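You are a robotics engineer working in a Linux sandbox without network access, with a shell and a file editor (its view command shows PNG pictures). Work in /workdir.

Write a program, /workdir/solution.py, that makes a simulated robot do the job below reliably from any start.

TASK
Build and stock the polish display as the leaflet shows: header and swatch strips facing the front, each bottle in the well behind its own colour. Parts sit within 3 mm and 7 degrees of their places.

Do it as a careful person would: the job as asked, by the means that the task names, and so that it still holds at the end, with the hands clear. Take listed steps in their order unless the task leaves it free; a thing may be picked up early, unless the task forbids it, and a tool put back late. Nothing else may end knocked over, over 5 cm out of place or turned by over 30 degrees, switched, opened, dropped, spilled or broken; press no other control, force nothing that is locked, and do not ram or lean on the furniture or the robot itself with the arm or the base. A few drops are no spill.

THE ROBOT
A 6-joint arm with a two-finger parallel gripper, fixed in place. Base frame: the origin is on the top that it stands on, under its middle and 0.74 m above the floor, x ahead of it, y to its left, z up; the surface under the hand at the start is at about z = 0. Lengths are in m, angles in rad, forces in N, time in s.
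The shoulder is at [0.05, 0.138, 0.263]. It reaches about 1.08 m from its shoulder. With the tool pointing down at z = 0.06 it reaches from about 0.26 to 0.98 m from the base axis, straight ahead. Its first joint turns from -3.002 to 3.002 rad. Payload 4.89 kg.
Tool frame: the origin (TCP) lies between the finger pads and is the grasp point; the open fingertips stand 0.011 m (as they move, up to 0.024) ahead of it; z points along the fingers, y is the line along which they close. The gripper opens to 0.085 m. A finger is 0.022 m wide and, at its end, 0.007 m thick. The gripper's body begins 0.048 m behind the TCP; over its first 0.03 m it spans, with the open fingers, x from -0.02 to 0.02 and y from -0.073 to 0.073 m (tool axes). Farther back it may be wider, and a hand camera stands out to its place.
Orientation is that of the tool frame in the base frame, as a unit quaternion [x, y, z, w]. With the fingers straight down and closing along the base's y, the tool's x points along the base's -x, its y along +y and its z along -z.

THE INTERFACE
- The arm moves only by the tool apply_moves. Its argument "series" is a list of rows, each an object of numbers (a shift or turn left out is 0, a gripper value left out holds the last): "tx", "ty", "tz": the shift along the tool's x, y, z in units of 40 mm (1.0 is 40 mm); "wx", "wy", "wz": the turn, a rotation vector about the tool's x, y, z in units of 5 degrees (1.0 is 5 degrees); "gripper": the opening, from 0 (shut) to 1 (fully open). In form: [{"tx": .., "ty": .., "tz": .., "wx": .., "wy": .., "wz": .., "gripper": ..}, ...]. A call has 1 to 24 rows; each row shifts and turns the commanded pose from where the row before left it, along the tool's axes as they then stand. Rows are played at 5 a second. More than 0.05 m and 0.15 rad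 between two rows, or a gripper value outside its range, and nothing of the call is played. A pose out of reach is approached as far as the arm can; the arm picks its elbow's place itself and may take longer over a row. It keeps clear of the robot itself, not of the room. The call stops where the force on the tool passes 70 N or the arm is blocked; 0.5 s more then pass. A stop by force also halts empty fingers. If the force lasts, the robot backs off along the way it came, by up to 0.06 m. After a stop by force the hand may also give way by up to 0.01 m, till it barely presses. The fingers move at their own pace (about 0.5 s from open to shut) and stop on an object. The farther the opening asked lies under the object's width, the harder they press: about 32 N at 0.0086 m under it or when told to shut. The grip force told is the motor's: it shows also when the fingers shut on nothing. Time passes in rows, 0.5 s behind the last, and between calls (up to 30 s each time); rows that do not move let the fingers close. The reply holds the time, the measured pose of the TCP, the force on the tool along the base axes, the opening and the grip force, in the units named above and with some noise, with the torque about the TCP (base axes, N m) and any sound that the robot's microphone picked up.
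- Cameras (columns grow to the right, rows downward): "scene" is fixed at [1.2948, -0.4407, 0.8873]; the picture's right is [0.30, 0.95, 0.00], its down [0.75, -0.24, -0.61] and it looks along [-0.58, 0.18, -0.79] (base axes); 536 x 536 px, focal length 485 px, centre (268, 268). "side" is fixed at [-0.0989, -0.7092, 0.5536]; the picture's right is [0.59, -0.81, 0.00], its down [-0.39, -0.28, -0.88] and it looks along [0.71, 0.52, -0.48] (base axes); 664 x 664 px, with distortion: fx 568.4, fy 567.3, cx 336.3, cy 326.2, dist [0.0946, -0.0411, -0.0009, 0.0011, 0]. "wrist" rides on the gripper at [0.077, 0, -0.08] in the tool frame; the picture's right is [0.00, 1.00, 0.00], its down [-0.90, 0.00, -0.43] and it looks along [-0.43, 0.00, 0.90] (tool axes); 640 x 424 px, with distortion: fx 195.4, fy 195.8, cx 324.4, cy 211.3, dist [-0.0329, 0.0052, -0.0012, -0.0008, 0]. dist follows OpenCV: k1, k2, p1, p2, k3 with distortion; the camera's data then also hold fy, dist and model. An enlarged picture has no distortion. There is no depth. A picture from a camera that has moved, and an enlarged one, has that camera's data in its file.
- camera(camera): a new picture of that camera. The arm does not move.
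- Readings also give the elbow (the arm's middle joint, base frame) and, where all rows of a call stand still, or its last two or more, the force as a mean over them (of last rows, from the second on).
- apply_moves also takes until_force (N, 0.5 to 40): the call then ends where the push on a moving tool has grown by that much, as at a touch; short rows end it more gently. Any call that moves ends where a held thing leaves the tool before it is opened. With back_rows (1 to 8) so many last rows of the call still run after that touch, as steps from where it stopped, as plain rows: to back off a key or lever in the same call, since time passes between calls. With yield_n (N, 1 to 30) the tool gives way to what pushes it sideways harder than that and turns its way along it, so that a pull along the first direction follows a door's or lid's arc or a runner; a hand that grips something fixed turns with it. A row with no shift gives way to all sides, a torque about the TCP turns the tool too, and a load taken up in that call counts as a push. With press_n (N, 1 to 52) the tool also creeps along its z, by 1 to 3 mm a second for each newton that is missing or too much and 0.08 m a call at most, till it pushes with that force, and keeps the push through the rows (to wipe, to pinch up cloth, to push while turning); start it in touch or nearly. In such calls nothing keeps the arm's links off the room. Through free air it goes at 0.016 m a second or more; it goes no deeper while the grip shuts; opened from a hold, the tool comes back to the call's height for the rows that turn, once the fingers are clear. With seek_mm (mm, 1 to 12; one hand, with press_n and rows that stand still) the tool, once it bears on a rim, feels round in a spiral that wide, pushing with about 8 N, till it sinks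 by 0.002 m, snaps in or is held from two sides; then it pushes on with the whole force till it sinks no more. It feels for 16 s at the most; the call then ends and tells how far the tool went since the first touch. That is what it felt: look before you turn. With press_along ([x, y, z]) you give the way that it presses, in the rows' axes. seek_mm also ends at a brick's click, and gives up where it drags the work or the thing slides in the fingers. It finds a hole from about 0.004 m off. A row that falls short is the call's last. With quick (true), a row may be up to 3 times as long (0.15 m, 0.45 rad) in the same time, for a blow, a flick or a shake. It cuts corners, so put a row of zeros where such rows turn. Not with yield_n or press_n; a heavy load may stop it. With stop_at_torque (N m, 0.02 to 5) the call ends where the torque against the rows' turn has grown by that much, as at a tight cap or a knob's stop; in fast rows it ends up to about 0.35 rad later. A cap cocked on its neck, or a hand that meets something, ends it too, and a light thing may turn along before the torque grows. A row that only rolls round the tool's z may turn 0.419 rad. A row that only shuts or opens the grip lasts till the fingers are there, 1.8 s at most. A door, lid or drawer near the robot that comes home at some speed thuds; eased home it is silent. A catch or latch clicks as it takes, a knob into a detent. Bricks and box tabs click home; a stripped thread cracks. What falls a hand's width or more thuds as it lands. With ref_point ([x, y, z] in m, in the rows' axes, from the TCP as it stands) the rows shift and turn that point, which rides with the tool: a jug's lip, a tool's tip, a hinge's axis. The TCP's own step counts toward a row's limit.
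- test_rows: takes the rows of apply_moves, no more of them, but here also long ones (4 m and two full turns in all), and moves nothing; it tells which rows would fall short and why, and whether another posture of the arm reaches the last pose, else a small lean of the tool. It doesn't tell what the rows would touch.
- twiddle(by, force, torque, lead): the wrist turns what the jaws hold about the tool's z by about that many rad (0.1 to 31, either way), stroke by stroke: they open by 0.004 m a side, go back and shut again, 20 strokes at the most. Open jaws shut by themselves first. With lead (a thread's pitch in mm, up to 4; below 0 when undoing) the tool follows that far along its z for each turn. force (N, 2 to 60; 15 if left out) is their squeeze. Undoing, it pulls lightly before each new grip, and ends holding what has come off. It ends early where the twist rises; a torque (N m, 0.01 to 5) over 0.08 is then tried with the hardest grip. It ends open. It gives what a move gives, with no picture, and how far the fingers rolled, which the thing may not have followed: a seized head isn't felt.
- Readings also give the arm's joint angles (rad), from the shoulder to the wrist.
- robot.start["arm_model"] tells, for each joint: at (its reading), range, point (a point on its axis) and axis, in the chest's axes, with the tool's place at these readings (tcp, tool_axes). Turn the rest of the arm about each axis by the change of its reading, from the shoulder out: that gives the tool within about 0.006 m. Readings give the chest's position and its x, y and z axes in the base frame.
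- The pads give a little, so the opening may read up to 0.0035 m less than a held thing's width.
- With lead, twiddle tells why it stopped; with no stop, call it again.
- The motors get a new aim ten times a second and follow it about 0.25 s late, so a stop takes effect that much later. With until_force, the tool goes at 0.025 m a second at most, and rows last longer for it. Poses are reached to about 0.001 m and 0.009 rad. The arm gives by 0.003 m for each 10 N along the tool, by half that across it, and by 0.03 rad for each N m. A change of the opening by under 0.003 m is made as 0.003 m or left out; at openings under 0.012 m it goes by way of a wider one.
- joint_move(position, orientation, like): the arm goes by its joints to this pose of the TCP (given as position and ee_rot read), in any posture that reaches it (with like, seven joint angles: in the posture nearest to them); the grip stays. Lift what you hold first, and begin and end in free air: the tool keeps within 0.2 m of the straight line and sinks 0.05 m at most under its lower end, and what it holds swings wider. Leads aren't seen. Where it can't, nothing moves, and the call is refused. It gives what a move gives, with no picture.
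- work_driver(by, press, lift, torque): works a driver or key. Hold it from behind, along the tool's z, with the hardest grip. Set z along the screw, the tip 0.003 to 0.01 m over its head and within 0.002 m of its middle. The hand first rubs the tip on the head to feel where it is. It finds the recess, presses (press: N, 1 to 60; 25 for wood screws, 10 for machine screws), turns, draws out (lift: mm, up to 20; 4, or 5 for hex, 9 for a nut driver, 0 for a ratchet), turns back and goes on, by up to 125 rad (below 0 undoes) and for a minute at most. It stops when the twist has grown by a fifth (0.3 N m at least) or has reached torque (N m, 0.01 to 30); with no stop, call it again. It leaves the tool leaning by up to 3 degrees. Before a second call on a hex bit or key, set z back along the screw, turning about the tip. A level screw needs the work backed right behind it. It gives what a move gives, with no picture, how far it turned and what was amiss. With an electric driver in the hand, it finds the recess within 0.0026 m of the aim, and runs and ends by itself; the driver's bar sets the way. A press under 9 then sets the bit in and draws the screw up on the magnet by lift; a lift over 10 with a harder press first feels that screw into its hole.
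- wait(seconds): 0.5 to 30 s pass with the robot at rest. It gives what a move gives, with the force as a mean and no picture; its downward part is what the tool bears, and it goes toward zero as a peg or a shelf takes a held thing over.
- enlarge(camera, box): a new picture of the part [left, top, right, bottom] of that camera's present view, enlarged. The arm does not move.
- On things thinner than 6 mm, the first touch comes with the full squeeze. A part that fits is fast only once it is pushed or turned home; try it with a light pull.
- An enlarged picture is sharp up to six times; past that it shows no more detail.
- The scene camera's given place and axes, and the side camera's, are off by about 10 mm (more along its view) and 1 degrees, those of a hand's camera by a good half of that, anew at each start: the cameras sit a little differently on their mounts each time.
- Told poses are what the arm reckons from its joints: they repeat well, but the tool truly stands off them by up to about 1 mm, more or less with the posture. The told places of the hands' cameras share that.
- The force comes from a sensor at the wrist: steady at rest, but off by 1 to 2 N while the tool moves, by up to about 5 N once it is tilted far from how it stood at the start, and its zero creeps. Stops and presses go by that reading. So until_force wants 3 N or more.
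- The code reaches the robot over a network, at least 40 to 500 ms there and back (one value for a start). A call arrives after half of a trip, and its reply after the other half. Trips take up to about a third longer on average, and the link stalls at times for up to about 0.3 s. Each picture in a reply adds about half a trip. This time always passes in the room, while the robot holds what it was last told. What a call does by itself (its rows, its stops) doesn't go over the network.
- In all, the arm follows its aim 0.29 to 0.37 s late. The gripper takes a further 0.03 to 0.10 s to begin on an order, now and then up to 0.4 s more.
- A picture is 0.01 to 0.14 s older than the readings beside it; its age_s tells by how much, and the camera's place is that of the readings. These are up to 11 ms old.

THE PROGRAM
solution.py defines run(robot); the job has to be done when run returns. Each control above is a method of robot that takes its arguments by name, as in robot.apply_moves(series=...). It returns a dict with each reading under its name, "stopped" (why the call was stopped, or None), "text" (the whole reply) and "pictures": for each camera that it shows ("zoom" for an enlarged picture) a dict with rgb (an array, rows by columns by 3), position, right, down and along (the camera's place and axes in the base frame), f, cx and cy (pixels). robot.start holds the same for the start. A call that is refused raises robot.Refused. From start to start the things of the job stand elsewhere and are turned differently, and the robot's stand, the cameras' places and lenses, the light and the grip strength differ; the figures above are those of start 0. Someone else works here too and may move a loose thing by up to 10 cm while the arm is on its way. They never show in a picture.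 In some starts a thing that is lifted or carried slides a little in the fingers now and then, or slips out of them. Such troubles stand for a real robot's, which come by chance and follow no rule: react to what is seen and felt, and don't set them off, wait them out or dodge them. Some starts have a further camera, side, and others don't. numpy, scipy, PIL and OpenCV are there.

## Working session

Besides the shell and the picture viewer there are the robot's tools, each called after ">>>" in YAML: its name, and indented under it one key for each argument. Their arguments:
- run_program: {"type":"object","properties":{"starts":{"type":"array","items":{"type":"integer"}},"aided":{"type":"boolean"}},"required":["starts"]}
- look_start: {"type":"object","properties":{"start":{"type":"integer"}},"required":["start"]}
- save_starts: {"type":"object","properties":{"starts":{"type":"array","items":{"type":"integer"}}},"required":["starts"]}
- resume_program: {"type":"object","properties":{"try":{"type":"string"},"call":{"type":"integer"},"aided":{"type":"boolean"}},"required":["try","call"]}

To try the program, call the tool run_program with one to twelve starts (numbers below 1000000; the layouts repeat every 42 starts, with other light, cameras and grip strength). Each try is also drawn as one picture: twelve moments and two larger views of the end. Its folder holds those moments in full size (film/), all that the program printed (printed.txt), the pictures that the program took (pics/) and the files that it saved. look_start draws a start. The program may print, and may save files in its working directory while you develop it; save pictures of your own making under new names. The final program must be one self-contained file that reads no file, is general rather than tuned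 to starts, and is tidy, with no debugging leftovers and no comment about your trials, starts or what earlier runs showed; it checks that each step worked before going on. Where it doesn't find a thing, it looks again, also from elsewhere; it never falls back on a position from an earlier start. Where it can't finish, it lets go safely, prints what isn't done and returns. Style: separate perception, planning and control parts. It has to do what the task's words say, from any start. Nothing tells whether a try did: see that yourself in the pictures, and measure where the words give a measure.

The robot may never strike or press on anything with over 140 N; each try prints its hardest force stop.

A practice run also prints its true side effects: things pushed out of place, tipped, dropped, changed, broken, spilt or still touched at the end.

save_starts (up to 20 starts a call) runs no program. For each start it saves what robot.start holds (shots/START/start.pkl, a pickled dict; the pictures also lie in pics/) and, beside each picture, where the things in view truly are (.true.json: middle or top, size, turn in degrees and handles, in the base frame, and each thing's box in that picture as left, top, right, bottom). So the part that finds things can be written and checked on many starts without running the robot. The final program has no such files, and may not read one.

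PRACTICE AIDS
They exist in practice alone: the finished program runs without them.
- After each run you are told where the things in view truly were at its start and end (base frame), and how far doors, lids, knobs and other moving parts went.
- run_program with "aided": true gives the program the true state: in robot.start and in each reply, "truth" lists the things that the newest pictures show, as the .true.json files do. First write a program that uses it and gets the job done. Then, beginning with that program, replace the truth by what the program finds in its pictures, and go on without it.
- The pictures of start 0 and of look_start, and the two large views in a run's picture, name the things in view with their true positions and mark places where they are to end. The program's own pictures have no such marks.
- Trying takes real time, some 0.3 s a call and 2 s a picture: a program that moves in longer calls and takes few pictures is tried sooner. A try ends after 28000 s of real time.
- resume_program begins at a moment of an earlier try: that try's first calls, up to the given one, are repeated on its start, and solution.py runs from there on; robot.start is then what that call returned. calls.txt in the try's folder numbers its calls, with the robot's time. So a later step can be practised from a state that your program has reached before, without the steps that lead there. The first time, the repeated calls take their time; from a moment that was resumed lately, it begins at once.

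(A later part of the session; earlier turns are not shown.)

```bash
cd /workdir && cat src/40_search*
```

```text
# ----------------------------------------------------------------------------
# Perception: searching many poses for a part
# ----------------------------------------------------------------------------
def batches(count, weight):
    """Slices that cut a long list of poses into portions of a bearable size."""
    size = 200000 // weight
    return [slice(k, k + size) for k in range(0, count, size)]


def in_camera(view, poses, points):
    """Camera-frame poses, and the points' rays and pixel numbers (-1 outside the picture) for each pose."""
    to_camera = (inv(view.pose)[:3] @ poses).astype(np.float32)
    q = to_camera[:, :, :3] @ points.T.astype(np.float32) + to_camera[:, :, 3:]
    depth = np.maximum(q[:, 2], 1e-3)
    rays = q[:, 0] / depth, q[:, 1] / depth
    u, v = ((ray * np.float32(view.f) + np.float32(c + 0.5)).astype(np.int32) for ray, c in zip(rays, view.centre))
    inside = (u > 0) & (u < view.size[0]) & (v > 0) & (v < view.size[1])
    return to_camera, rays, np.where(inside, v * view.size[0] + u, -1)


def painted(views, shape, poses):
    """The poses at which most of the shape's spots show its paint."""
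    right, seen = np.zeros(len(poses)), np.zeros(len(poses))
    for view in views:
        pixels = in_camera(view, poses, shape.spots)[2]
        right += (view.paint_mask(shape.paint)[pixels] & (pixels >= 0)).sum(1)
        seen += (pixels >= 0).sum(1)
    return poses[right > 0.5 * np.maximum(seen, len(shape.spots) / 2)]


def edge_share(views, shape, poses, tolerance, count, blockers=()):
    """For each pose, how well about so many of the shape's edges a view are met within the tolerance."""
    total, seen = np.zeros(len(poses)), np.zeros(len(poses))
    samples = poses[np.linspace(0, len(poses) - 1, 12).astype(int)]
    for view in views:
        chance = sum(visible(view, shape, T, blockers) for T in samples) / len(samples)
        if not chance.any():
            continue
        draw = np.random.default_rng(0).random(len(chance)) ** (1 / np.maximum(chance, 1e-9) ** 2)
        edges = shape.edges[np.argsort(-draw)[:min(count, np.count_nonzero(chance))]].astype(np.float32)
        distance = np.linalg.norm(poses[::1 + len(poses) // 500, :3, 3] - view.pose[:3, 3], axis=1)
        radius = np.clip(tolerance * view.f / np.percentile(distance, 30), 1, 40)
        field = view.edge_field(round(1.4 ** round(np.log(radius) / np.log(1.4)))).reshape(-1, 8)
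        for batch in batches(len(poses), len(edges)):
            to_camera, (u, v), pixels = in_camera(view, poses[batch], edges[:, :3])
            t = to_camera[:, :, :3] @ edges[:, 3:6].T
            angle = np.arctan2(t[:, 1] - v * t[:, 2], t[:, 0] - u * t[:, 2])
            eyes = -np.einsum("nji,nj->ni", to_camera[:, :, :3], to_camera[:, :, 3])
            shown = (pixels >= 0) & edges_facing(eyes, edges)
            total[batch] += (field[pixels, np.rint(angle * (8 / np.pi)).astype(np.int32) & 7] * shown).sum(1) / 100
            seen[batch] += shown.sum(1)
    return total / np.maximum(seen, 0.5 * seen.max() + 1e-9)


def grid(*axes):
    """All poses from lists of x, y, z and of turns (degrees) about x, y, z."""
    values = np.stack(np.meshgrid(*axes, indexing="ij"), -1).reshape(-1, 6)
    poses = np.tile(np.eye(4), (len(values), 1, 1))
    poses[:, :3, :3] = Rotation.from_rotvec(np.radians(values[:, 3:])).as_matrix()
    poses[:, :3, 3] = values[:, :3]
    return poses


def laid_out(T, places):
    poses = np.tile(T.astype(np.float32), (len(places), 1, 1))
    poses[:, :3, 3] += places
    return poses


def stirred(poses, changes):
    """Each pose shifted, and turned about its own origin, by each change (world axes)."""
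    result = np.tile(np.eye(4), (len(poses), len(changes), 1, 1))
    result[..., :3, :3] = changes[:, :3, :3] @ poses[:, None, :3, :3]
    result[..., :3, 3] = changes[:, :3, 3] + poses[:, None, :3, 3]
    return result


def best_apart(poses, scores, cell, count, turns):
    """The best poses, one from each cell of place and, if it matters, of direction."""
    order = np.argsort(-scores)[:40 * count]
    keys = np.c_[poses[order, :3, 3] / cell, poses[order, :3, :2].reshape(-1, 6) * 1.5 * turns]
    first = np.unique(np.rint(keys), axis=0, return_index=True)[1]
    return poses[order[np.sort(first)[:count]]]


def search(views, shape, rests, centre, radius, least, count=1, blockers=(), upset=False, **doubts):
    """Finds about so many things of a shape that lie in one of its rests, with more than the least support.

    An upset thing may also be somewhat raised or tilted. Gives (pose, support) for each, best first.
    """
    size, middle = np.linalg.norm(shape.bounds[1] - shape.bounds[0]), np.r_[shape.bounds.mean(0), 1]
    step = float(np.clip(size / 30, 0.004, 0.012))
    turn = min(10.0, np.degrees(2 * step / size))
    turns = not (shape is BOTTLE and all(lean_of(T) < 45 for T in rests))
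    places = grid(*[np.arange(-radius, radius + step, step)] * 2, 0, 0, 0, 0)[:, :3, 3]
    places = places[np.linalg.norm(places, axis=1) <= radius] + [*centre[:2], 0]
    poses, scores, found = np.zeros((0, 4, 4)), np.zeros(0), []
    for rest in rests:
        laid = (laid_out(pose(yaw=yaw) @ rest, places) for yaw in (np.arange(0, 360, turn) if turns else [0]))
        batch = np.concatenate([painted(views, shape, some) if shape.paint else some for some in laid])
        if len(batch):
            marks = edge_share(views, shape, batch, step, int(np.clip(3e6 / len(batch), 20, 200)), blockers)
            best = np.argsort(-marks)[:40000]
            poses, scores = np.concatenate([poses, batch[best]]), np.r_[scores, marks[best]]

    def best_of(variants, tolerance):
        marks = edge_share(views, shape, variants.reshape(-1, 4, 4), tolerance, 300, blockers)
        marks = marks.reshape(variants.shape[:2])
        return variants[np.arange(len(variants)), marks.argmax(1)], marks.max(1)

    def refined(poses, scores):
        for keep, fraction in ((120 + 10 * count, 0.6), (35 + 5 * count, 0.35), (11 + 3 * count, 0.18)):
            shifts, angles = np.outer((step, turn), (-fraction, 0, fraction))
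            poses = best_apart(poses, scores, 1.5 * step, keep, turns)
            poses, scores = best_of(stirred(poses, grid(shifts, shifts, 0, 0, 0, angles if turns else 0)), shifts[2])
            if upset:
                poses, scores = best_of(stirred(poses, grid(0, 0, shifts, angles, angles, 0)), shifts[2])
        return [fit(views, shape, T, resting_doubt(T, **doubts), blockers)
                for T in best_apart(poses, scores, step, 5 + 2 * count, turns)]

    def outside(T, others):
        return distance_to((others @ middle)[:, :3], T, shape.bounds[None]) > 1.5 * step

    for _ in range(1 if count == 1 else 3):
        before = len(found)
        for T, support in sorted(refined(poses, scores) if len(poses) else [], key=lambda result: -result[1]):
            if support > least and all(outside(other, T[None]) for other, _ in found):
                found.append((T, support))
                free = outside(T, poses)
                poses, scores = poses[free], scores[free]
        if len(found) == before:
            break
    return sorted(found, key=lambda result: -result[1])


def resting_doubt(T, shift=5.0, lift=2.0, turn=3.0, lean=0.3):
    """Doubt about a thing that rests on something level: large along it, small across it."""
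    up = np.abs(T[2, :3]) > 0.75
    return spread(np.where(up, lift, shift), np.where(up, turn, lean))


def trace(views, shape, guess, poses, doubt, blockers):
    """Finds a shape at the guess or, if that fits clearly better, near one of the poses. Gives (pose, support)."""
    scores = edge_share(views, shape, poses, 0.0015, 250, blockers)
    fits = [fit(views, shape, T, doubt, blockers, (0.002, 0.001, 0.001))
            for T in (guess, *best_apart(poses, scores, 0.003, 6, True))]
    return max(fits, key=lambda found: found[1] - 0.004 * np.dot(apart(guess, found[0]), (1000, 0.5)))


def align_camera(views, shape, blockers):
    """Adjusts a fixed camera, which may be off by degrees, so that it sees the shape at the origin."""
    camera = views[0].camera
    camera.error = np.eye(4)
    for span, step in ((3.5, 0.25), (0.4, 0.08)):
        turns = np.arange(-span, span + 1e-6, step)
        changes = grid(0, 0, 0, turns, turns, np.linspace(-1, 1, 7) * min(2.5, 3 * span))
        place = views[0].pose
        scores = edge_share(views, shape, place @ changes @ inv(place), 0.036 * step, 500, blockers)
        camera.error = camera.error @ inv(changes[scores.argmax()])
    return fit(views, shape, np.eye(4), spread(0.001, 0.0001), blockers,
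               (0.008, 0.005, 0.003, 0.002, 0.001, 0.001), spread(12, 1.2))[1]


# ----------------------------------------------------------------------------
# Perception: colours, kept as logarithms so that light adds a constant
# ----------------------------------------------------------------------------
def colour_at(views, T, points, normals, blockers):
    """The middle colour of points (mm) on a part, over the views that face them; NaN if none does."""
    points = apply(T, np.array(points) / 1000)
    normals = np.broadcast_to(normals, points.shape) @ T[:3, :3].T
    samples = []
    for view in views:
        sight = view.pose[:3, 3] - points
        squareness, near = (unit(sight) * normals).sum(1), np.linalg.norm(sight, axis=1) < 0.35
        shown = view.shows(points + 0.003 * normals, blockers) & (squareness > np.where(near, 0.15, 0.25))
        colours = view.sample(view.project(points)[None])[0]
        samples.extend(np.repeat(colours[shown], np.rint(4 * squareness[shown]).astype(int), 0))
    return np.log(np.median(samples, 0) + 0.06) if samples else np.full(3, np.nan)


def face_colour(views, T, xs, zs, blockers):
    return colour_at(views, T, list(product(xs, [-2], zs)), -Y, blockers)


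def swatch_colours(views, T, blockers):
    return np.array([face_colour(views, T, x + np.arange(-10, 11, 5), (14, 16, 18), blockers) for x in WELLS_X])


def strip_colour(views, T, blockers):
    return face_colour(views, T, (-50, -46, -2, 2, 46, 50), (12, 16, 20), blockers)


def lacquer_colour(views, T, blockers):
    out = np.c_[ring(0, 0, 1)[:, :2], np.zeros(20)]
    bands = ((13.5, 25, 0.0), (13.5, 28, 0.0), (13.0, 31.5, 0.3), (12.2, 34, 0.3))
    return colour_at(views, T, np.vstack([out * radius + Z * z for radius, z, _ in bands]),
                     np.vstack([unit(out + Z * up) for _, _, up in bands]), blockers)


def print_contrast(views, shape, T, blockers):
    """How far the print on a strip's or the header's front stands out from its ground; NaN if unseen."""
    if shape is STRIP:
        marks, ground = swatch_colours(views, T, blockers), strip_colour(views, T, blockers)
    else:
        marks, ground = (face_colour(views, T, range(-100, 101, 10), zs, blockers) for zs in ((79.5, 81.5), (68, 72)))
    steps = np.linalg.norm(np.atleast_2d(marks) - ground, axis=1)
    return steps[np.isfinite(steps)].mean() if np.isfinite(steps).any() else np.nan


def match_colours(these, those):
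    """For each of these colours, which of those is the same."""
    def features(colours):
        colours = np.nan_to_num(np.array(colours), nan=np.nanmean(colours))
        light = colours.mean(1, keepdims=True)
        return np.c_[colours - light, 0.8 * (light - light.mean())]

    return linear_sum_assignment(((features(these)[:, None] - features(those)) ** 2).sum(2))[1]
```

```bash
cd /workdir && cat src/45_world* src/50_plan*
```

```text
# ----------------------------------------------------------------------------
# Perception: what stands where
# ----------------------------------------------------------------------------
class Kind:
    """A sort of part: how it is found and how it is handled. Given in mm and degrees.

    levels: heights at which it may stand, in its holder or on it;
    lean and play: how far it can lean in its holder, and in its seat;
    support: the share of its edges that a picture must meet;
    width and opening: its size across the fingers, and their gap round it;
    spots: where the fingertips may go (x, z); tilt: the favoured tilt of the hand;
    hover: the height over its seat from which it is lined up.
    """

    def __init__(self, name, shape, count=1, levels=(0,), lean=0, play=0, support=0.3,
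                 width=0, opening=0, spots=(), tilt=0, hover=0):
        self.name, self.shape, self.count, self.support = name, shape, count, support
        self.lean, self.play, self.tilt, self.spots = lean, play, tilt, np.array(spots) / 1000
        self.width, self.opening, self.hover = width / 1000, opening / 1000, hover / 1000
        self.levels = np.array(levels) / 1000

    def rests(self, upset=False):
        """How it may stand at the start or, if upset, after a fall or a knock."""
        if self.shape is PLANK:
            return [pose(Z * z, roll=90) @ pose(-PLANK.bounds.mean(0)) for z in self.levels]
        rests = [pose(Z * z) for z in self.levels[:1 if self.lean and not upset else None]]
        if upset and self.lean:
            rests += [pose(Z * self.levels[0], roll=roll) for roll in (-self.lean, self.lean)]
        if upset and self.shape is BOTTLE:
            rests.append(pose(Z * (self.levels[0] + BOTTLE.bounds[1, 0]), pitch=90))
        return rests

    def sway(self, upset=False):
        """Doubt about its tilt, about its own axes."""
        return np.array([2.6 if self.lean else 0.3, 0.3, 0.3]) + 1.5 * upset


BASES, LEAFLETS = Kind("base", BASE), Kind("leaflet", LEAFLET, support=0.2)
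HEADERS = Kind("header", HEADER, 1, (4, 16), 12, 2.5, 0.40, 4, 20, [(0, 98)], 25, 52)
SIDES = Kind("side", SIDE, 2, (4, 16), 12, 2, 0.34, 8, 22, [(4, 70), (16, 72)], 5, 36)
TIERS = Kind("tier", TIER, 2, (2, 17), 0, 0, 0.38, 53, 61, [(0, 1.5), (-20, 1.5), (20, 1.5)], 0, 56)
BOTTLES = Kind("bottle", BOTTLE, 12, (3, 17), 0, 0, 0.35, 16.8, 32, [(0, 48)], 10, 88)
STRIPS = Kind("strip", STRIP, 3, (4, 10), 24, 0, 0.45, 4, 16, [(0, 13)], 10, 30)
PLANKS = Kind("fallen strip", PLANK, 3, (4, 17, 71, 106), 8, 8, 0.5, 25, 34, [(-5.8, 82), (5.8, 82)], -45, 30)
LOOSE_KINDS = (HEADERS, SIDES, TIERS, BOTTLES, STRIPS, PLANKS)


class Part:
    """A thing on the table. Once fitted, place is where it belongs in the base's frame."""

    def __init__(self, kind, T, support=0.0, views=(), upset=False):
        self.kind, self.pose, self.support = kind, T, support
        self.views, self.upset, self.place, self.colour = list(views), upset, None, None

    @property
    def shape(self):
        return self.kind.shape

    @property
    def forms(self):
        """The kinds as which it may turn up after a fall."""
        return (STRIPS, PLANKS) if self.kind in (STRIPS, PLANKS) else (self.kind,)

    @property
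    def way_up(self):
        """The direction in which it comes free: along its most upright axis if it can lean, else straight up."""
        axis = self.pose[:3, np.abs(self.pose[2, :3]).argmax()]
        return axis * np.sign(axis[2]) if self.kind.lean else Z

    def unlike(self, other):
        """How different two parts are: by colour if they have one, else by place."""
        if self.colour is None:
            return apart(self.pose, other.pose)[0]
        change = self.colour - other.colour
        return np.linalg.norm(change - 0.5 * change.mean())

    def extent(self, margin=0.008):
        return apply(self.pose, corners(self.shape.bounds + [[-margin], [margin]]))

    def overlaps(self, other):
        if apart(self.pose, other.pose)[0] > 0.3:
            return False
        gap = distance_to(apply(self.pose, skin(self.shape.cores)), other.pose, other.shape.boxes).min()
        return gap < (-0.001 if self.kind is PLANKS else 0.001)

    @property
    def foot(self):
        """The height of its lowest corner."""
        return self.extent(0)[:, 2].min()

    @property
    def top(self):
        return self.extent(0)[:, 2].max()


def assembly(parts, origin):
    """The parts as one shape in the origin's frame."""
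    return Shape([moved_edges(inv(origin) @ p.pose, p.shape.edges) for p in parts], BASE.boxes)


class World:
    """The parts as last seen. Its methods take pictures that were made already and move nothing."""

    def __init__(self):
        self.parts, self.base, self.leaflet = [], None, None

    def loose(self, *kinds):
        return [p for p in self.parts if p.kind in kinds and p.place is None]

    def fitted(self):
        return [p for p in self.parts if p.place is not None]

    def others(self, without):
        return [p for p in (*self.parts, self.leaflet) if p and p not in without]

    def solids(self, *without):
        return [(p.pose, p.shape.boxes) for p in self.others(without)]

    def blockers(self, *without):
        return [(p.pose, p.shape.cores) for p in self.others(without) if p is not self.leaflet]

    def find_base(self, views, centre, radius):
        """Likely bases, best first, in pictures whose camera is not adjusted yet."""
        found = search(views, BASE, BASES.rests(), centre, radius, BASES.support, lift=15, lean=1.5)
        return [Part(BASES, pose((*T[:2, 3], 0), yaw_of(T)), support) for T, support in found]

    def adjust_wrist(self, views):
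        """Fits the wrist camera's mount and the base together, from pictures of the base from all sides."""
        level = pose((*self.base.pose[:2, 3], 0), yaw_of(self.base.pose))
        reaches = (0.003, 0.0015, 0.001, 0.001)
        if len(views) < 5:
            reaches = (0.024, 0.016, 0.012, 0.008, 0.005, *reaches)
        self.base.pose, self.base.support = fit(views, BASE, level, spread((20, 20, 1), (0.05, 0.05, 5)),
                                                reaches=reaches, camera_doubt=spread(8, 1))
        return self.base.support > BASES.support

    def adjust_fixed(self, views):
        """Fits a fixed camera's mount to the parts; False if it does not see them."""
        shape = assembly(self.parts, np.eye(4))
        return bool(views) and align_camera(views, shape, self.blockers()) > 0.25

    def find_leaflet(self, views):
        found = search(views, LEAFLET, [pose(roll=-30)], self.base.pose[:3, 3], 0.35, LEAFLETS.support)
        self.leaflet = Part(LEAFLETS, *found[0]) if found else None

    def sight(self, views, kinds, centre, radius, upset=False):
        """Everything in the pictures that looks like a part of one of these kinds."""
        blockers = [(p.pose, p.shape.cores) for p in self.fitted()]
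        return [Part(kind, T, support, views, upset) for kind in LOOSE_KINDS if views and kind in kinds
                for T, support in search(views, kind.shape, kind.rests(upset), centre, radius, kind.support,
                                         kind.count, blockers, upset, lean=kind.sway(upset))]

    def admits(self, part, gone=()):
        """Whether a sighting is clear enough and runs into neither the table nor a part that is still there."""
        return (part.support > part.kind.support and part.foot > -0.003
                and not any(part.overlaps(p) for p in self.others(gone)))

    def choose(self, sightings, wanted):
        """The clearest sightings that run into nothing else, as many of each kind as wanted."""
        chosen = []
        for part in sorted(sightings, key=lambda p: (LOOSE_KINDS.index(p.kind), -p.support)):
            if (sum(p.kind is part.kind for p in chosen) < wanted.count(part.kind) and self.admits(part)
                    and not any(part.overlaps(p) for p in chosen)):
                chosen.append(part)
        return chosen

    def face_print(self, part, ways, views, blockers):
        """Gives a strip or the header the one of these poses at which its print shows; False if it has none.

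        Empty slots and rims look much like a strip's edges, so an upset strip has to show its swatches clearly.
        """
        marks = np.nan_to_num([print_contrast(views, part.shape, T, blockers) for T in ways], nan=0.25)
        part.pose, part.support = fit(views, part.shape, ways[marks.argmax()], spread(1, 0.5), blockers)
        if part.upset: log("  print", marks)  # dev
        return marks.max() > (0.6 if part.upset and part.kind is STRIPS else 0.2)

    def study(self, part, more_views=()):
        """Settles a sighted part's pose, the way that it faces, and its colour; False if it does not hold up."""
        views = [*part.views, *more_views]
        blockers = self.blockers(part, *(p for p in self.loose(*part.forms) if part.overlaps(p)))
        top = pose(part.shape.bounds[1] * Z)
        rolls = range(-24, 25, 6) if part.upset and part.kind is STRIPS else (0,)
        fits = [fit(views, part.shape, T, resting_doubt(T, lean=part.kind.sway(part.upset)), blockers)
                for T in (part.pose @ top @ pose(roll=roll) @ inv(top) for roll in rolls)]
        part.pose, part.support = max(fits, key=lambda found: found[1])
        real = True
        if part.kind in (STRIPS, HEADERS):
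            real &= self.face_print(part, [part.pose, part.pose @ pose(yaw=180)], views, blockers)
        if part.kind in (STRIPS, BOTTLES):
            part.colour = (strip_colour if part.kind is STRIPS else lacquer_colour)(views, part.pose, blockers)
            real &= np.isfinite(part.colour).all()
        if part.upset: log("  study", part.kind.name, ps(part.pose), part.support, real, part.colour)  # dev
        part.support *= real
        return part.support > part.kind.support

    def read_plank(self, part, views):
        """Tells which way round a strip is that was stood on end; False if it does not stand there."""
        blockers = self.blockers(part)
        poses = part.pose @ grid((-0.002, 0, 0.002), 0, 0, np.linspace(-12, 12, 49), 0, 0)
        standing = poses[edge_share(views, PLANK, poses, 0.0015, 250, blockers).argmax()]
        log("  plank", ps(standing))  # dev
        strip = Part(STRIPS, standing, upset=True)
        if self.face_print(strip, [standing @ T for T in STRIP_IN_PLANK], views, blockers):
            part.kind, part.pose = STRIPS, strip.pose
        return part.kind is STRIPS

    def find_at(self, part, T, views):
        """Looks for a part that may have dropped into the slot or well at T; False if it is not there.

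        A strip may also have come to stand beside the slot.
        """
        part.pose, part.upset = T, True
        if part.kind is not STRIPS:
            return self.track_released(part, views, part.kind.lean)
        found = []
        for across in (0, -4, 4, -7, 7, -10, 10):
            part.pose = T @ pose((0, across / 1000, 0.007 if across else 0))
            self.track_released(part, views, 0 if across else STRIPS.lean)
            if self.face_print(part, [part.pose], views, self.blockers(part)):
                found.append((part.support, part.pose))
        part.support, part.pose = max(found, key=lambda result: result[0], default=(0.0, T))
        return part.support > STRIPS.support

    def sort_out(self, sightings, wanted, more_views):
        """Studies all sightings of the survey, and takes the best of them for the loose parts."""
        for part in sightings:
            self.study(part, more_views)
        self.parts = [self.base]
        self.parts += self.choose(sightings, wanted)

    def confirm(self, part, views):
        """Refines the pose of a part that is about to be taken; False if it is not there."""
        doubt = resting_doubt(part.pose, lift=0.3, lean=0.4 * part.kind.sway())
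        T, support = fit(views, part.shape, part.pose, doubt, self.blockers(part))
        if len(views) == 1 or support < part.kind.support: log("  confirm", part.kind.name, ps(inv(part.pose) @ T), round(support, 2))  # dev
        if support > part.kind.support:
            part.pose = T
        return support > part.kind.support

    def missing(self, views, centre, radius):
        """The loose parts near the centre that the pictures should show and do not."""
        near = [p for p in self.loose(*LOOSE_KINDS) if np.linalg.norm((p.pose[:3, 3] - centre)[:2]) < radius]
        return [p for p in near if sum(visible(view, p.shape, p.pose, self.blockers(p)).sum() for view in views) > 40
                and not self.confirm(p, views)]

    def track_held(self, part, views, pads):
        """Follows a part that may have slid and turned between the finger pads; False if it is not seen."""
        turns = np.linspace(-1, 1, 25) * (30 if part.kind is BOTTLES else 12)
        slides = grid(np.arange(-8, 9) * 0.002, 0, np.arange(-3, 15) * 0.002, 0, turns, 0)
        part.pose, part.support = trace(views, part.shape, part.pose, pads @ slides @ inv(pads) @ part.pose,
                                        spread((2, 1, 2), (0.4, 1.5, 0.7)) if part.kind is not PLANKS
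                                        else spread((1, 2, 2), (1.5, 0.4, 0.7)), self.blockers(part))
        return part.support > 0.25

    def track_released(self, part, views, lean):
        """Follows a part that was let go over a slot or well, where it may stick or lean; False if it is not seen."""
        middle = pose(part.shape.bounds.mean(0))
        rolls = grid(0, 0, 0, np.linspace(-lean, lean, 1 + 2 * min(6, int(lean))), 0, 0)
        slides = grid(np.arange(-4, 5) * 0.002, 0, np.arange(-1, 12) * 0.002, 0, np.arange(-5, 6) * 2, 0)
        poses = part.pose @ rolls[:, None] @ middle @ slides @ inv(middle)
        part.pose, part.support = trace(views, part.shape, part.pose, poses.reshape(-1, 4, 4),
                                        spread(2, (3, 1.5, 1)), self.blockers(part))
        return part.support > part.kind.support

    def shift_display(self, T):
        motion = T @ inv(self.base.pose)
        for part in self.fitted():
            part.pose = motion @ part.pose

    def track_display(self, views):
        """Follows small shifts of the base with all that is on it; False if it is not there."""
        T, support = fit(views, assembly(self.fitted(), self.base.pose), self.base.pose,
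                         spread((5, 5, 0.1), (0.02, 0.02, 3)), self.blockers(), (0.005, 0.003, 0.0015, 0.001))
        log("  display", ps(inv(self.base.pose) @ T), round(support, 2))  # dev
        if support > BASES.support:
            self.shift_display(T)
        return support > BASES.support

    def find_display(self, views):
        shape = assembly(self.fitted(), self.base.pose)
        centre = self.base.pose[:3, 3]
        found = search(views, shape, [pose(centre * Z)], centre, 0.16, BASES.support, lift=0.3, lean=0.05)
        if found:
            self.shift_display(found[0][0])
        return bool(found)

    def track_play(self, part, views):
        """Refines where a fitted part stands within the play of its seat."""
        T, support = fit(views, part.shape, part.pose, spread((0.6, 0.6, 0.1), (0.15, 0.1, 0.3)),
                         self.blockers(part), (0.0015, 0.001))
        log("  play", part.kind.name, ps(inv(self.base.pose @ part.place) @ T), round(support, 2))  # dev
        if support > 0.3:
            part.pose = T

    def sits(self, part, place):
        """Whether the part is all the way down in its place, and in line with it."""
        error = inv(self.base.pose @ place) @ part.pose
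        foot, middle = corners(part.shape.bounds * [1, 1, 0]), part.shape.bounds.mean(0)
        angle = lean_of(error) if part.kind is BOTTLES else apart(np.eye(4), error)[1]
        log("  seated", ps(error), round(part.support, 2), np.array([apply(error, foot)[:, 2].max() * 1000, np.linalg.norm(apply(error, middle) - middle) * 1000, angle]))  # dev
        truth_log(None, part)  # dev
        return (part.kind is not PLANKS and apply(error, foot)[:, 2].max() < 0.003 and angle < 5
                and np.linalg.norm(apply(error, middle) - middle) < 0.0028)

# ----------------------------------------------------------------------------
# Planning: reach, clearance and routes
# ----------------------------------------------------------------------------
SHOULDER = np.array([0.06, 0.0, 0.263])
UPPER_ARM, FOREARM, WRIST_OFFSET, WRIST_LINK, HAND_LENGTH = 0.425, 0.392, 0.134, 0.1, 0.242
OVER_BOTTLES = 0.1
JOINT_RANGES = np.radians([(-165, 165), (-90, 108), (15, 155), (-60, 265), (25, 155), (-172, 172)])


def tool_pose(xyz, heading, tilt=0.0, roll=0.0):
    """Fingers down with the camera on the side of the heading; tilt swings the fingers that way."""
    return pose(xyz, heading, -tilt, 180) @ pose(roll=roll)


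def heading_of(T):
    return np.degrees(np.arctan2(T[0, 1], -T[1, 1]))


def posture(T):
    """Joint angles for a tool pose, and points along the forearm and the wrist."""
    outer = T[:3, 3] - HAND_LENGTH * T[:3, 2]
    x, y, _ = outer - SHOULDER
    q1 = np.arctan2(y, x) - np.arcsin(min(1.0, WRIST_OFFSET / np.hypot(x, y)))
    ahead, left = np.array([np.cos(q1), np.sin(q1), 0]), np.array([-np.sin(q1), np.cos(q1), 0])
    link = unit(np.cross(T[:3, 2], left))
    inner = outer - WRIST_LINK * link
    out, up = (inner - SHOULDER) @ ahead, inner[2] - SHOULDER[2]
    q3 = np.arccos(np.clip((out ** 2 + up ** 2 - UPPER_ARM ** 2 - FOREARM ** 2) / (2 * UPPER_ARM * FOREARM), -1, 1))
    q2 = np.arctan2(out, up) - np.arctan2(FOREARM * np.sin(q3), UPPER_ARM + FOREARM * np.cos(q3))
    q4, q5 = q2 + q3 + np.arctan2(link[2], link @ ahead), np.arccos(T[:3, 2] @ left)
    elbow = SHOULDER + UPPER_ARM * (np.sin(q2) * ahead + np.cos(q2) * Z)
    spine = np.vstack([np.linspace(elbow, inner - WRIST_OFFSET * left, 6), inner, outer])
    return np.array([q1, q2, q3, q4, q5, np.arctan2(link @ T[:3, 1], -link @ T[:3, 0])]), spine


def in_reach(T):
    q, spine = posture(T)
    clear_of_shoulder = np.hypot(*(spine[-1] - SHOULDER)[:2]) > 0.24
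    return clear_of_shoulder and ((JOINT_RANGES[:, 0] < q) & (q < JOINT_RANGES[:, 1])).all()


def leg(A, B, step=0.045, turn_step=0.135):
    """Poses from A to B, eased at both ends; the wrist turns the way that its range allows."""
    change = np.degrees(posture(B)[0] - posture(A)[0])
    turn = wrap(heading_of(B) - heading_of(A))
    if abs(change[5]) > 90:
        turn += 360 * round((change[0] - change[5] - turn) / 360)
    rest = rotvec((pose(yaw=turn) @ A)[:3, :3].T @ B[:3, :3])
    length = max(apart(A, B)[0] / step, (np.radians(abs(turn)) + np.linalg.norm(rest)) / turn_step)
    k = np.arange(int(np.ceil(length)) + 2)
    pace = np.minimum(3, np.minimum(k + 1, len(k) - k))
    return [frame((pose(yaw=s * turn) @ A @ twist([0, 0, 0, *(s * rest)]))[:3, :3],
                  A[:3, 3] + s * (B - A)[:3, 3]) for s in np.cumsum(pace) / pace.sum()]


def clearance(T, points, solids):
    """How far the arm, and the points that ride on its tool, stay from the solids (5 cm at most)."""
    points, spine, least = apply(T, points), posture(T)[1], 0.05
    low, high = points.min(0) - least, points.max(0) + least
    for place, boxes in solids:
        least = min(least, distance_to(spine, place, boxes).min() - 0.065)
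        hull = apply(place, corners(np.array([boxes[:, 0].min(0), boxes[:, 1].max(0)])))
        if (hull.min(0) < high).all() and (hull.max(0) > low).all():
            near = ((points > hull.min(0) - 0.05) & (points < hull.max(0) + 0.05)).all(1)
            least = min(least, distance_to(points[near], place, boxes).min(initial=1.0))
    return least


def routes(start, goal, points, solids):
    """Ways from start to goal that keep clear, lowest first: up, across and down."""
    ends = [min(0.012, clearance(T, points, solids) - 0.002) for T in (start, goal)]
    span = goal[:3, 3] - start[:3, 3]

    def clear(poses, margin, floor=-1.0):
        return all(in_reach(T) and apply(T, points)[:, 2].min() > floor
                   and clearance(T, points, solids) > margin for T in poses)

    short = np.linalg.norm(span[:2]) < 0.02
    if clear(leg(start, goal, 0.02), *((min(ends),) if short else (0.018, OVER_BOTTLES))):
        yield leg(start, goal)
    lowest = min(start[2, 3], goal[2, 3])
    for ramp, height, (swing_a, swing_b) in product((0, 0.3), lowest + np.arange(0.02, 0.42, 0.025),
                                                    ((0, 0), (0, 1), (1, 0))):
        first = shifted(start, ramp * span * [1, 1, 0] + Z * max(0, height - start[2, 3]))
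        last = raised(goal, max(0, height - goal[2, 3]))
        stops = [first, last]
        if swing_a or swing_b:
            stops.insert(1, frame((first if swing_a else last)[:3, :3], (first + last)[:3, 3] / 2))
        if (all(in_reach(T) for T in stops)
                and all(clear(leg(A, B, 0.02), 0.018, OVER_BOTTLES) for A, B in zip(stops, stops[1:]))
                and clear(leg(start, first, 0.02), ends[0]) and clear(leg(last, goal, 0.02), ends[1])):
            stops = [start, *stops, goal]
            yield [T for A, B in zip(stops, stops[1:]) if max(apart(A, B)) > 1e-4 for T in leg(A, B)]
```

```bash
cd /workdir && cat src/55_steps* src/60_arm*
```

```text
# ----------------------------------------------------------------------------
# Planning: where to look, the leaflet's steps, grasps and the ways into the seats
# ----------------------------------------------------------------------------
def circle(centre, radius, height=0.03):
    return np.c_[ring(*centre[:2], radius)[:, :2], np.full(20, height)]


def viewpoints(eye, target, mount, now, headings=range(0, 360, 20), roll=0):
    """Tool poses that put the wrist camera at the eye, with the target clear of the fingers; handiest first."""
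    sight, options = np.subtract(target, eye), []
    for heading in headings:
        tilt = np.degrees(np.arctan2(sight @ pose(yaw=heading)[:3, 0], -sight[2])) + 7
        T = tool_pose(eye, heading, tilt, roll) @ pose(-mount[:3, 3])
        if in_reach(T):
            options.append((abs(tilt) + 0.1 * np.degrees(abs(posture(T)[0][5] - posture(now)[0][5])), T))
    return [T for _, T in sorted(options, key=lambda option: option[0])[:4]]


def zones_round(base, onlooker):
    """Middles of the patches of table to search: first those beside the base and on the onlooker's side of it."""
    front = np.sign(apply(inv(base), onlooker)[1])
    spots = [(0, 0.13), (-0.33, 0.1), (0.33, 0.1), (0, -0.15), (-0.33, -0.2), (0.33, -0.2),
             (0, 0.42), (-0.33, 0.4), (0.33, 0.4), (-0.6, 0), (0.6, 0)]
    centres = [apply(base, (x, front * y, 0)) for x, y in spots]
    return [c for c in centres if 0.15 < np.hypot(*c[:2]) < 1.15]


ROWS = [pose((0, -0.066, 0.006)), pose((0, -0.010, 0.0552)), pose((0, 0.046, 0.090))]
ROW_NAMES = ("bottom", "middle", "top")


class Step:
    """One part to fit: its place in the base's frame, and the earlier steps whose parts bear it."""

    def __init__(self, name, kind, place, bearers=()):
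        self.name, self.kind, self.place, self.bearers = name, kind, place, bearers
        self.part, self.origin, self.tries, self.failures = None, None, 0, 0

    @property
    def done(self):
        return self.part is not None and self.part.place is not None

    def seat(self, base):
        """The place in the robot's frame, following the play of the parts that bear it."""
        if not self.bearers:
            return base @ self.place
        ends = apply(base, [(x / 1000, *self.place[1:3, 3]) for x in SIDES_X])
        moved = np.array([apply(step.part.pose @ inv(base @ step.place), end)
                          for step, end in zip((self.bearers[0], self.bearers[-1]), ends)])
        turn = np.degrees(np.cross(unit(ends[1] - ends[0]), unit(moved[1] - moved[0]))[2])
        return pose(moved.mean(0), turn) @ pose(-ends.mean(0)) @ base @ self.place


def leaflet_steps():
    """All steps in the leaflet's order; rows run from the bottom up, wells from left to right."""
    sides = [Step(f"{name} side", SIDES, pose((x / 1000, 0.028, 0.006), 90))
             for name, x in zip(("left", "right"), SIDES_X)]
    tiers = [Step(f"{name} tier", TIERS, row, sides) for name, row in zip(ROW_NAMES[1:], ROWS[1:])]
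    rows = list(zip(ROW_NAMES, ROWS, ([], tiers[:1], tiers[1:])))
    strips = [Step(f"{name} strip", STRIPS, row @ pose((0, -0.019, 0.006)), tier) for name, row, tier in rows]
    bottles = [Step(f"bottle {k} of the {name} row", BOTTLES, row @ pose((x / 1000, 0.007, 0.004)), tier)
               for name, row, tier in rows for k, x in enumerate(WELLS_X, 1)]
    return [*sides, *tiers, *strips, *bottles, Step("header", HEADERS, pose((0, 0.084, 0.088)), sides)]


def strips_by_row(strips):
    """Cream, silver and gold, told apart by how yellow they are."""
    silver, cream, gold = sorted(strips, key=lambda part: part.colour[0] - part.colour[2])
    return cream, silver, gold


def grasp_pose(kind, spot, heading, tilt):
    """The tool's pose in the part's frame that puts the lowest corner of the fingertips at the spot."""
    tips = tool_pose((spot[0], 0, spot[1] + 0.011 * np.sin(np.radians(abs(tilt)))), heading, tilt)
    return tips @ pose((0, 0, -finger_tip(kind.width)))


class Grasp:
    """A way to take a part.

    tool: the tool's pose on the gripped part; give: how the part's frame moves as the fingers
    close on it; turn: how the part is turned in its seat.
    """

    def __init__(self, tool, give, turn):
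        self.tool, self.give, self.turn = tool, give, turn

    def on(self, part, lift=0.0):
        return shifted(part.pose @ self.give @ self.tool, lift * part.way_up)

    def before(self, part, gap):
        """The tool's pose on its way in, with the fingertips this far short of the part."""
        T, way = self.on(part), part.pose[:3, 2] if part.kind is STRIPS else part.way_up
        depth = ((part.extent(0) - apply(T, Z * finger_tip(part.kind.width))) @ way).max()
        return shifted(T, (depth + gap) * way)


def grasps(part, seat, solids):
    """Ways to take a part that also suit its seat, best first.

    A bottle is round, so it may be taken from any side and set down either way across its row.
    A strip has play in its holder, so it may be taken leaning away from what is near.
    A fallen strip is taken by its long edges, and either end of it may go down.
    """
    kind, options, floor = part.kind, [], part.foot * (lean_of(part.pose) > 45)
    outline = np.vstack([corners(b) for b in hand_boxes(kind.opening)])
    gives, seat_turns, headings = [np.eye(4)], (0,), (0, 180)
    if kind is BOTTLES:
        gives, seat_turns, headings = [pose(yaw=spin) for spin in range(0, 360, 15)], (-90, 90), (0,)
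    elif kind is STRIPS and lean_of(part.pose) < 2:
        gives = [pose(roll=roll) for roll in (0, -4, 4)]
    elif kind is PLANKS:
        gives, seat_turns = [np.eye(4), pose(PLANK.bounds[1] * Z, pitch=180)], (0, 180)
    for (k, spot), heading, tilt, give in product(enumerate(kind.spots), headings, range(-45, 46, 5), gives):
        G = pose(yaw=90 * (kind is PLANKS)) @ grasp_pose(kind, spot, heading, tilt)
        T = part.pose @ give @ G
        if in_reach(T) and in_reach(raised(T, 0.08)) and apply(T, outline)[:, 2].min() > floor:
            q = posture(T)[0]
            strain = 40 * max(0, q[2] - 2.35) + 100 * max(0, 0.5 - q[2]) + 2 * abs(q[5]) * (kind is BOTTLES)
            options.append((abs(tilt - kind.tilt) + max(0, -tilt) + 12 * k + 5 * lean_of(give) + strain, G, give))
    options.sort(key=lambda option: option[0])
    hand, tried = skin(hand_boxes(kind.opening)), set()
    for margin in (0.006, 0.002, -0.003):
        for k, (_, G, give) in enumerate(options):
            if k in tried or clearance(part.pose @ give @ G, hand, solids) < margin:
                continue
            rooms = {turn: clearance(seat @ pose(yaw=turn) @ G, hand, solids) for turn in seat_turns
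                     if all(in_reach(raised(seat @ pose(yaw=turn) @ G, z)) for z in (0, kind.hover))}
            if rooms and max(rooms.values()) > margin:
                tried.add(k)
                yield Grasp(G, give, pose(yaw=max(rooms, key=rooms.get)))


def way_in(kind, end):
    """A part's poses in its seat's frame, from just over the seat to a firm push into it.

    Sides and strips fit their slots closely end to end. They dip one end in short
    of the slot's end, slide up against it, and only then lower the other end.
    """
    half = kind.shape.bounds[1, 0]

    def at(height, out=0.0, dip=0.0, back=0.0):
        corner = pose((end * half, 0, 0))
        return pose((end * out / 1000, back / 1000, height / 1000)) @ corner @ pose(pitch=end * dip) @ inv(corner)

    if kind in (SIDES, STRIPS):
        depth, low, dip = (14, 8.5, 4.0) if kind is SIDES else (8, 3, 2.6)
        stops = [at(depth + 4, -2.5, dip), at(low, -2.5, dip), at(low, 1.2, dip), at(low, 1.2), at(low - 1)]
    elif kind is TIERS:
        stops = [at(40, back=-3), at(19, back=-3), at(16)]
    elif kind is HEADERS:
        stops = [at(36), at(16.5), at(16, back=2), at(15, back=-2), at(14)]
    else:
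        stops = [at(15)]
    poses, foot = stops[:1], corners(kind.shape.bounds)
    for A, B in zip(stops, [*stops[1:], at(-4)]):
        count = int(np.ceil(np.abs(apply(B, foot) - apply(A, foot)).max() / 0.0025))
        poses += [A @ twist(as_twist(inv(A) @ B) * k / count) for k in range(1, count + 1)]
    return poses

# ----------------------------------------------------------------------------
# Control: the arm, the gripper and the cameras
# ----------------------------------------------------------------------------
class Arm:
    """Follows lists of tool poses and keeps the latest readings."""

    def __init__(self, robot):
        self.robot = robot
        self.read(robot.start)
        self.aim = self.pose

    def read(self, reply):
        self.reply = reply
        self.pose = frame(Rotation.from_quat(reply["ee_rot"]).as_matrix(), reply["position"])
        self.gap, self.force = reply["finger_gap"], np.array(reply["ft_force"])

    @staticmethod
    def rows(start, poses):
        units = np.repeat([0.04, np.radians(5)], 3)
        return [dict(zip(("tx", "ty", "tz", "wx", "wy", "wz"), (as_twist(inv(A) @ B) / units).tolist()))
                for A, B in zip([start, *poses], poses)]

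    def can_follow(self, poses):
        """The robot's own word on whether it reaches these poses in turn."""
        picked = poses[::-int(np.ceil(len(poses) / 24))][::-1]
        try:
            return "fall short" not in self.robot.test_rows(series=self.rows(self.aim, picked))["text"]
        except self.robot.Refused:
            return False

    def follow(self, poses, gap=None, **guard):
        """Goes through the poses, one a row. False if something stopped it."""
        for k in range(0, len(poses), 24):
            series = self.rows(self.aim, poses[k:k + 24])
            if gap is not None:
                series[0]["gripper"] = gap / 0.085
            self.read(self.robot.apply_moves(series=series, **guard))
            if self.reply["stopped"]:
                self.aim = self.pose
                return False
            self.aim = poses[k:k + 24][-1]
        return True

    def settle(self):
        """Lets the arm come to rest in free air, and drops any drift of the aim from the readings."""
        self.read(self.robot.wait(seconds=0.5))
        distance, angle = apart(self.aim, self.pose)
        if distance > 0.001 or angle > 0.5:
            self.aim = self.pose

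    def go(self, goal, **guard):
        return self.follow(leg(self.aim, goal), **guard)

    def feel(self, goal, force, step):
        """Creeps to the goal. False if the push grew by the force before that."""
        count = int(np.ceil(apart(self.aim, goal)[0] / step)) or 1
        line = np.linspace(self.aim[:3, 3], goal[:3, 3], count + 1)[1:]
        return self.follow([frame(goal[:3, :3], xyz) for xyz in line], until_force=force)

    def stir(self, radius):
        """Leans lightly on what the tool has met and circles once, so that a near miss slips in."""
        angles = np.linspace(0, 2 * np.pi, 9)
        path = [(radius * np.cos(a), radius * np.sin(a), -depth) for a, depth in zip(angles, np.linspace(0.001, 0.002, 9))]
        self.follow([shifted(self.aim, by) for by in (*path, (0, 0, -0.002))])

    def seek(self, force=10, radius=4):
        """Lets the robot feel round for a seat straight below the tool."""
        self.follow([self.aim] * 3, press_n=force, seek_mm=radius, press_along=(-self.aim[2, :3]).tolist())
        self.aim = self.pose

    def grip(self, gap):
        self.follow([self.aim], gap)


class Eyes:
    """Takes pictures of given points."""

    def __init__(self, robot, arm):
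        self.robot, self.arm = robot, arm
        self.cameras = {name: Camera(name, picture) for name, picture in robot.start["pictures"].items()}
        self.wrist = self.cameras["wrist"]
        self.fixed = [name for name in self.cameras if name != "wrist"]
        self.mount = inv(arm.pose) @ self.wrist.told

    def look(self, points, name="wrist"):
        """A list with a picture of the points, empty if the camera does not face them."""
        camera, hand = self.cameras[name], hand_boxes(self.arm.gap)
        on_hand = camera is self.wrist
        told = self.arm.pose @ self.mount if on_hand else camera.told
        window = camera.window(told, points)
        if window is None:
            return []
        picture = self.robot.enlarge(camera=name, box=window)["pictures"]["zoom"]
        picture = dict(picture, position=told[:3, 3])
        return [View(camera, picture, [(self.arm.pose, hand[:-1] if on_hand else hand)])]

    def look_fixed(self, points):
        return [view for name in self.fixed for view in self.look(points, name)]
```

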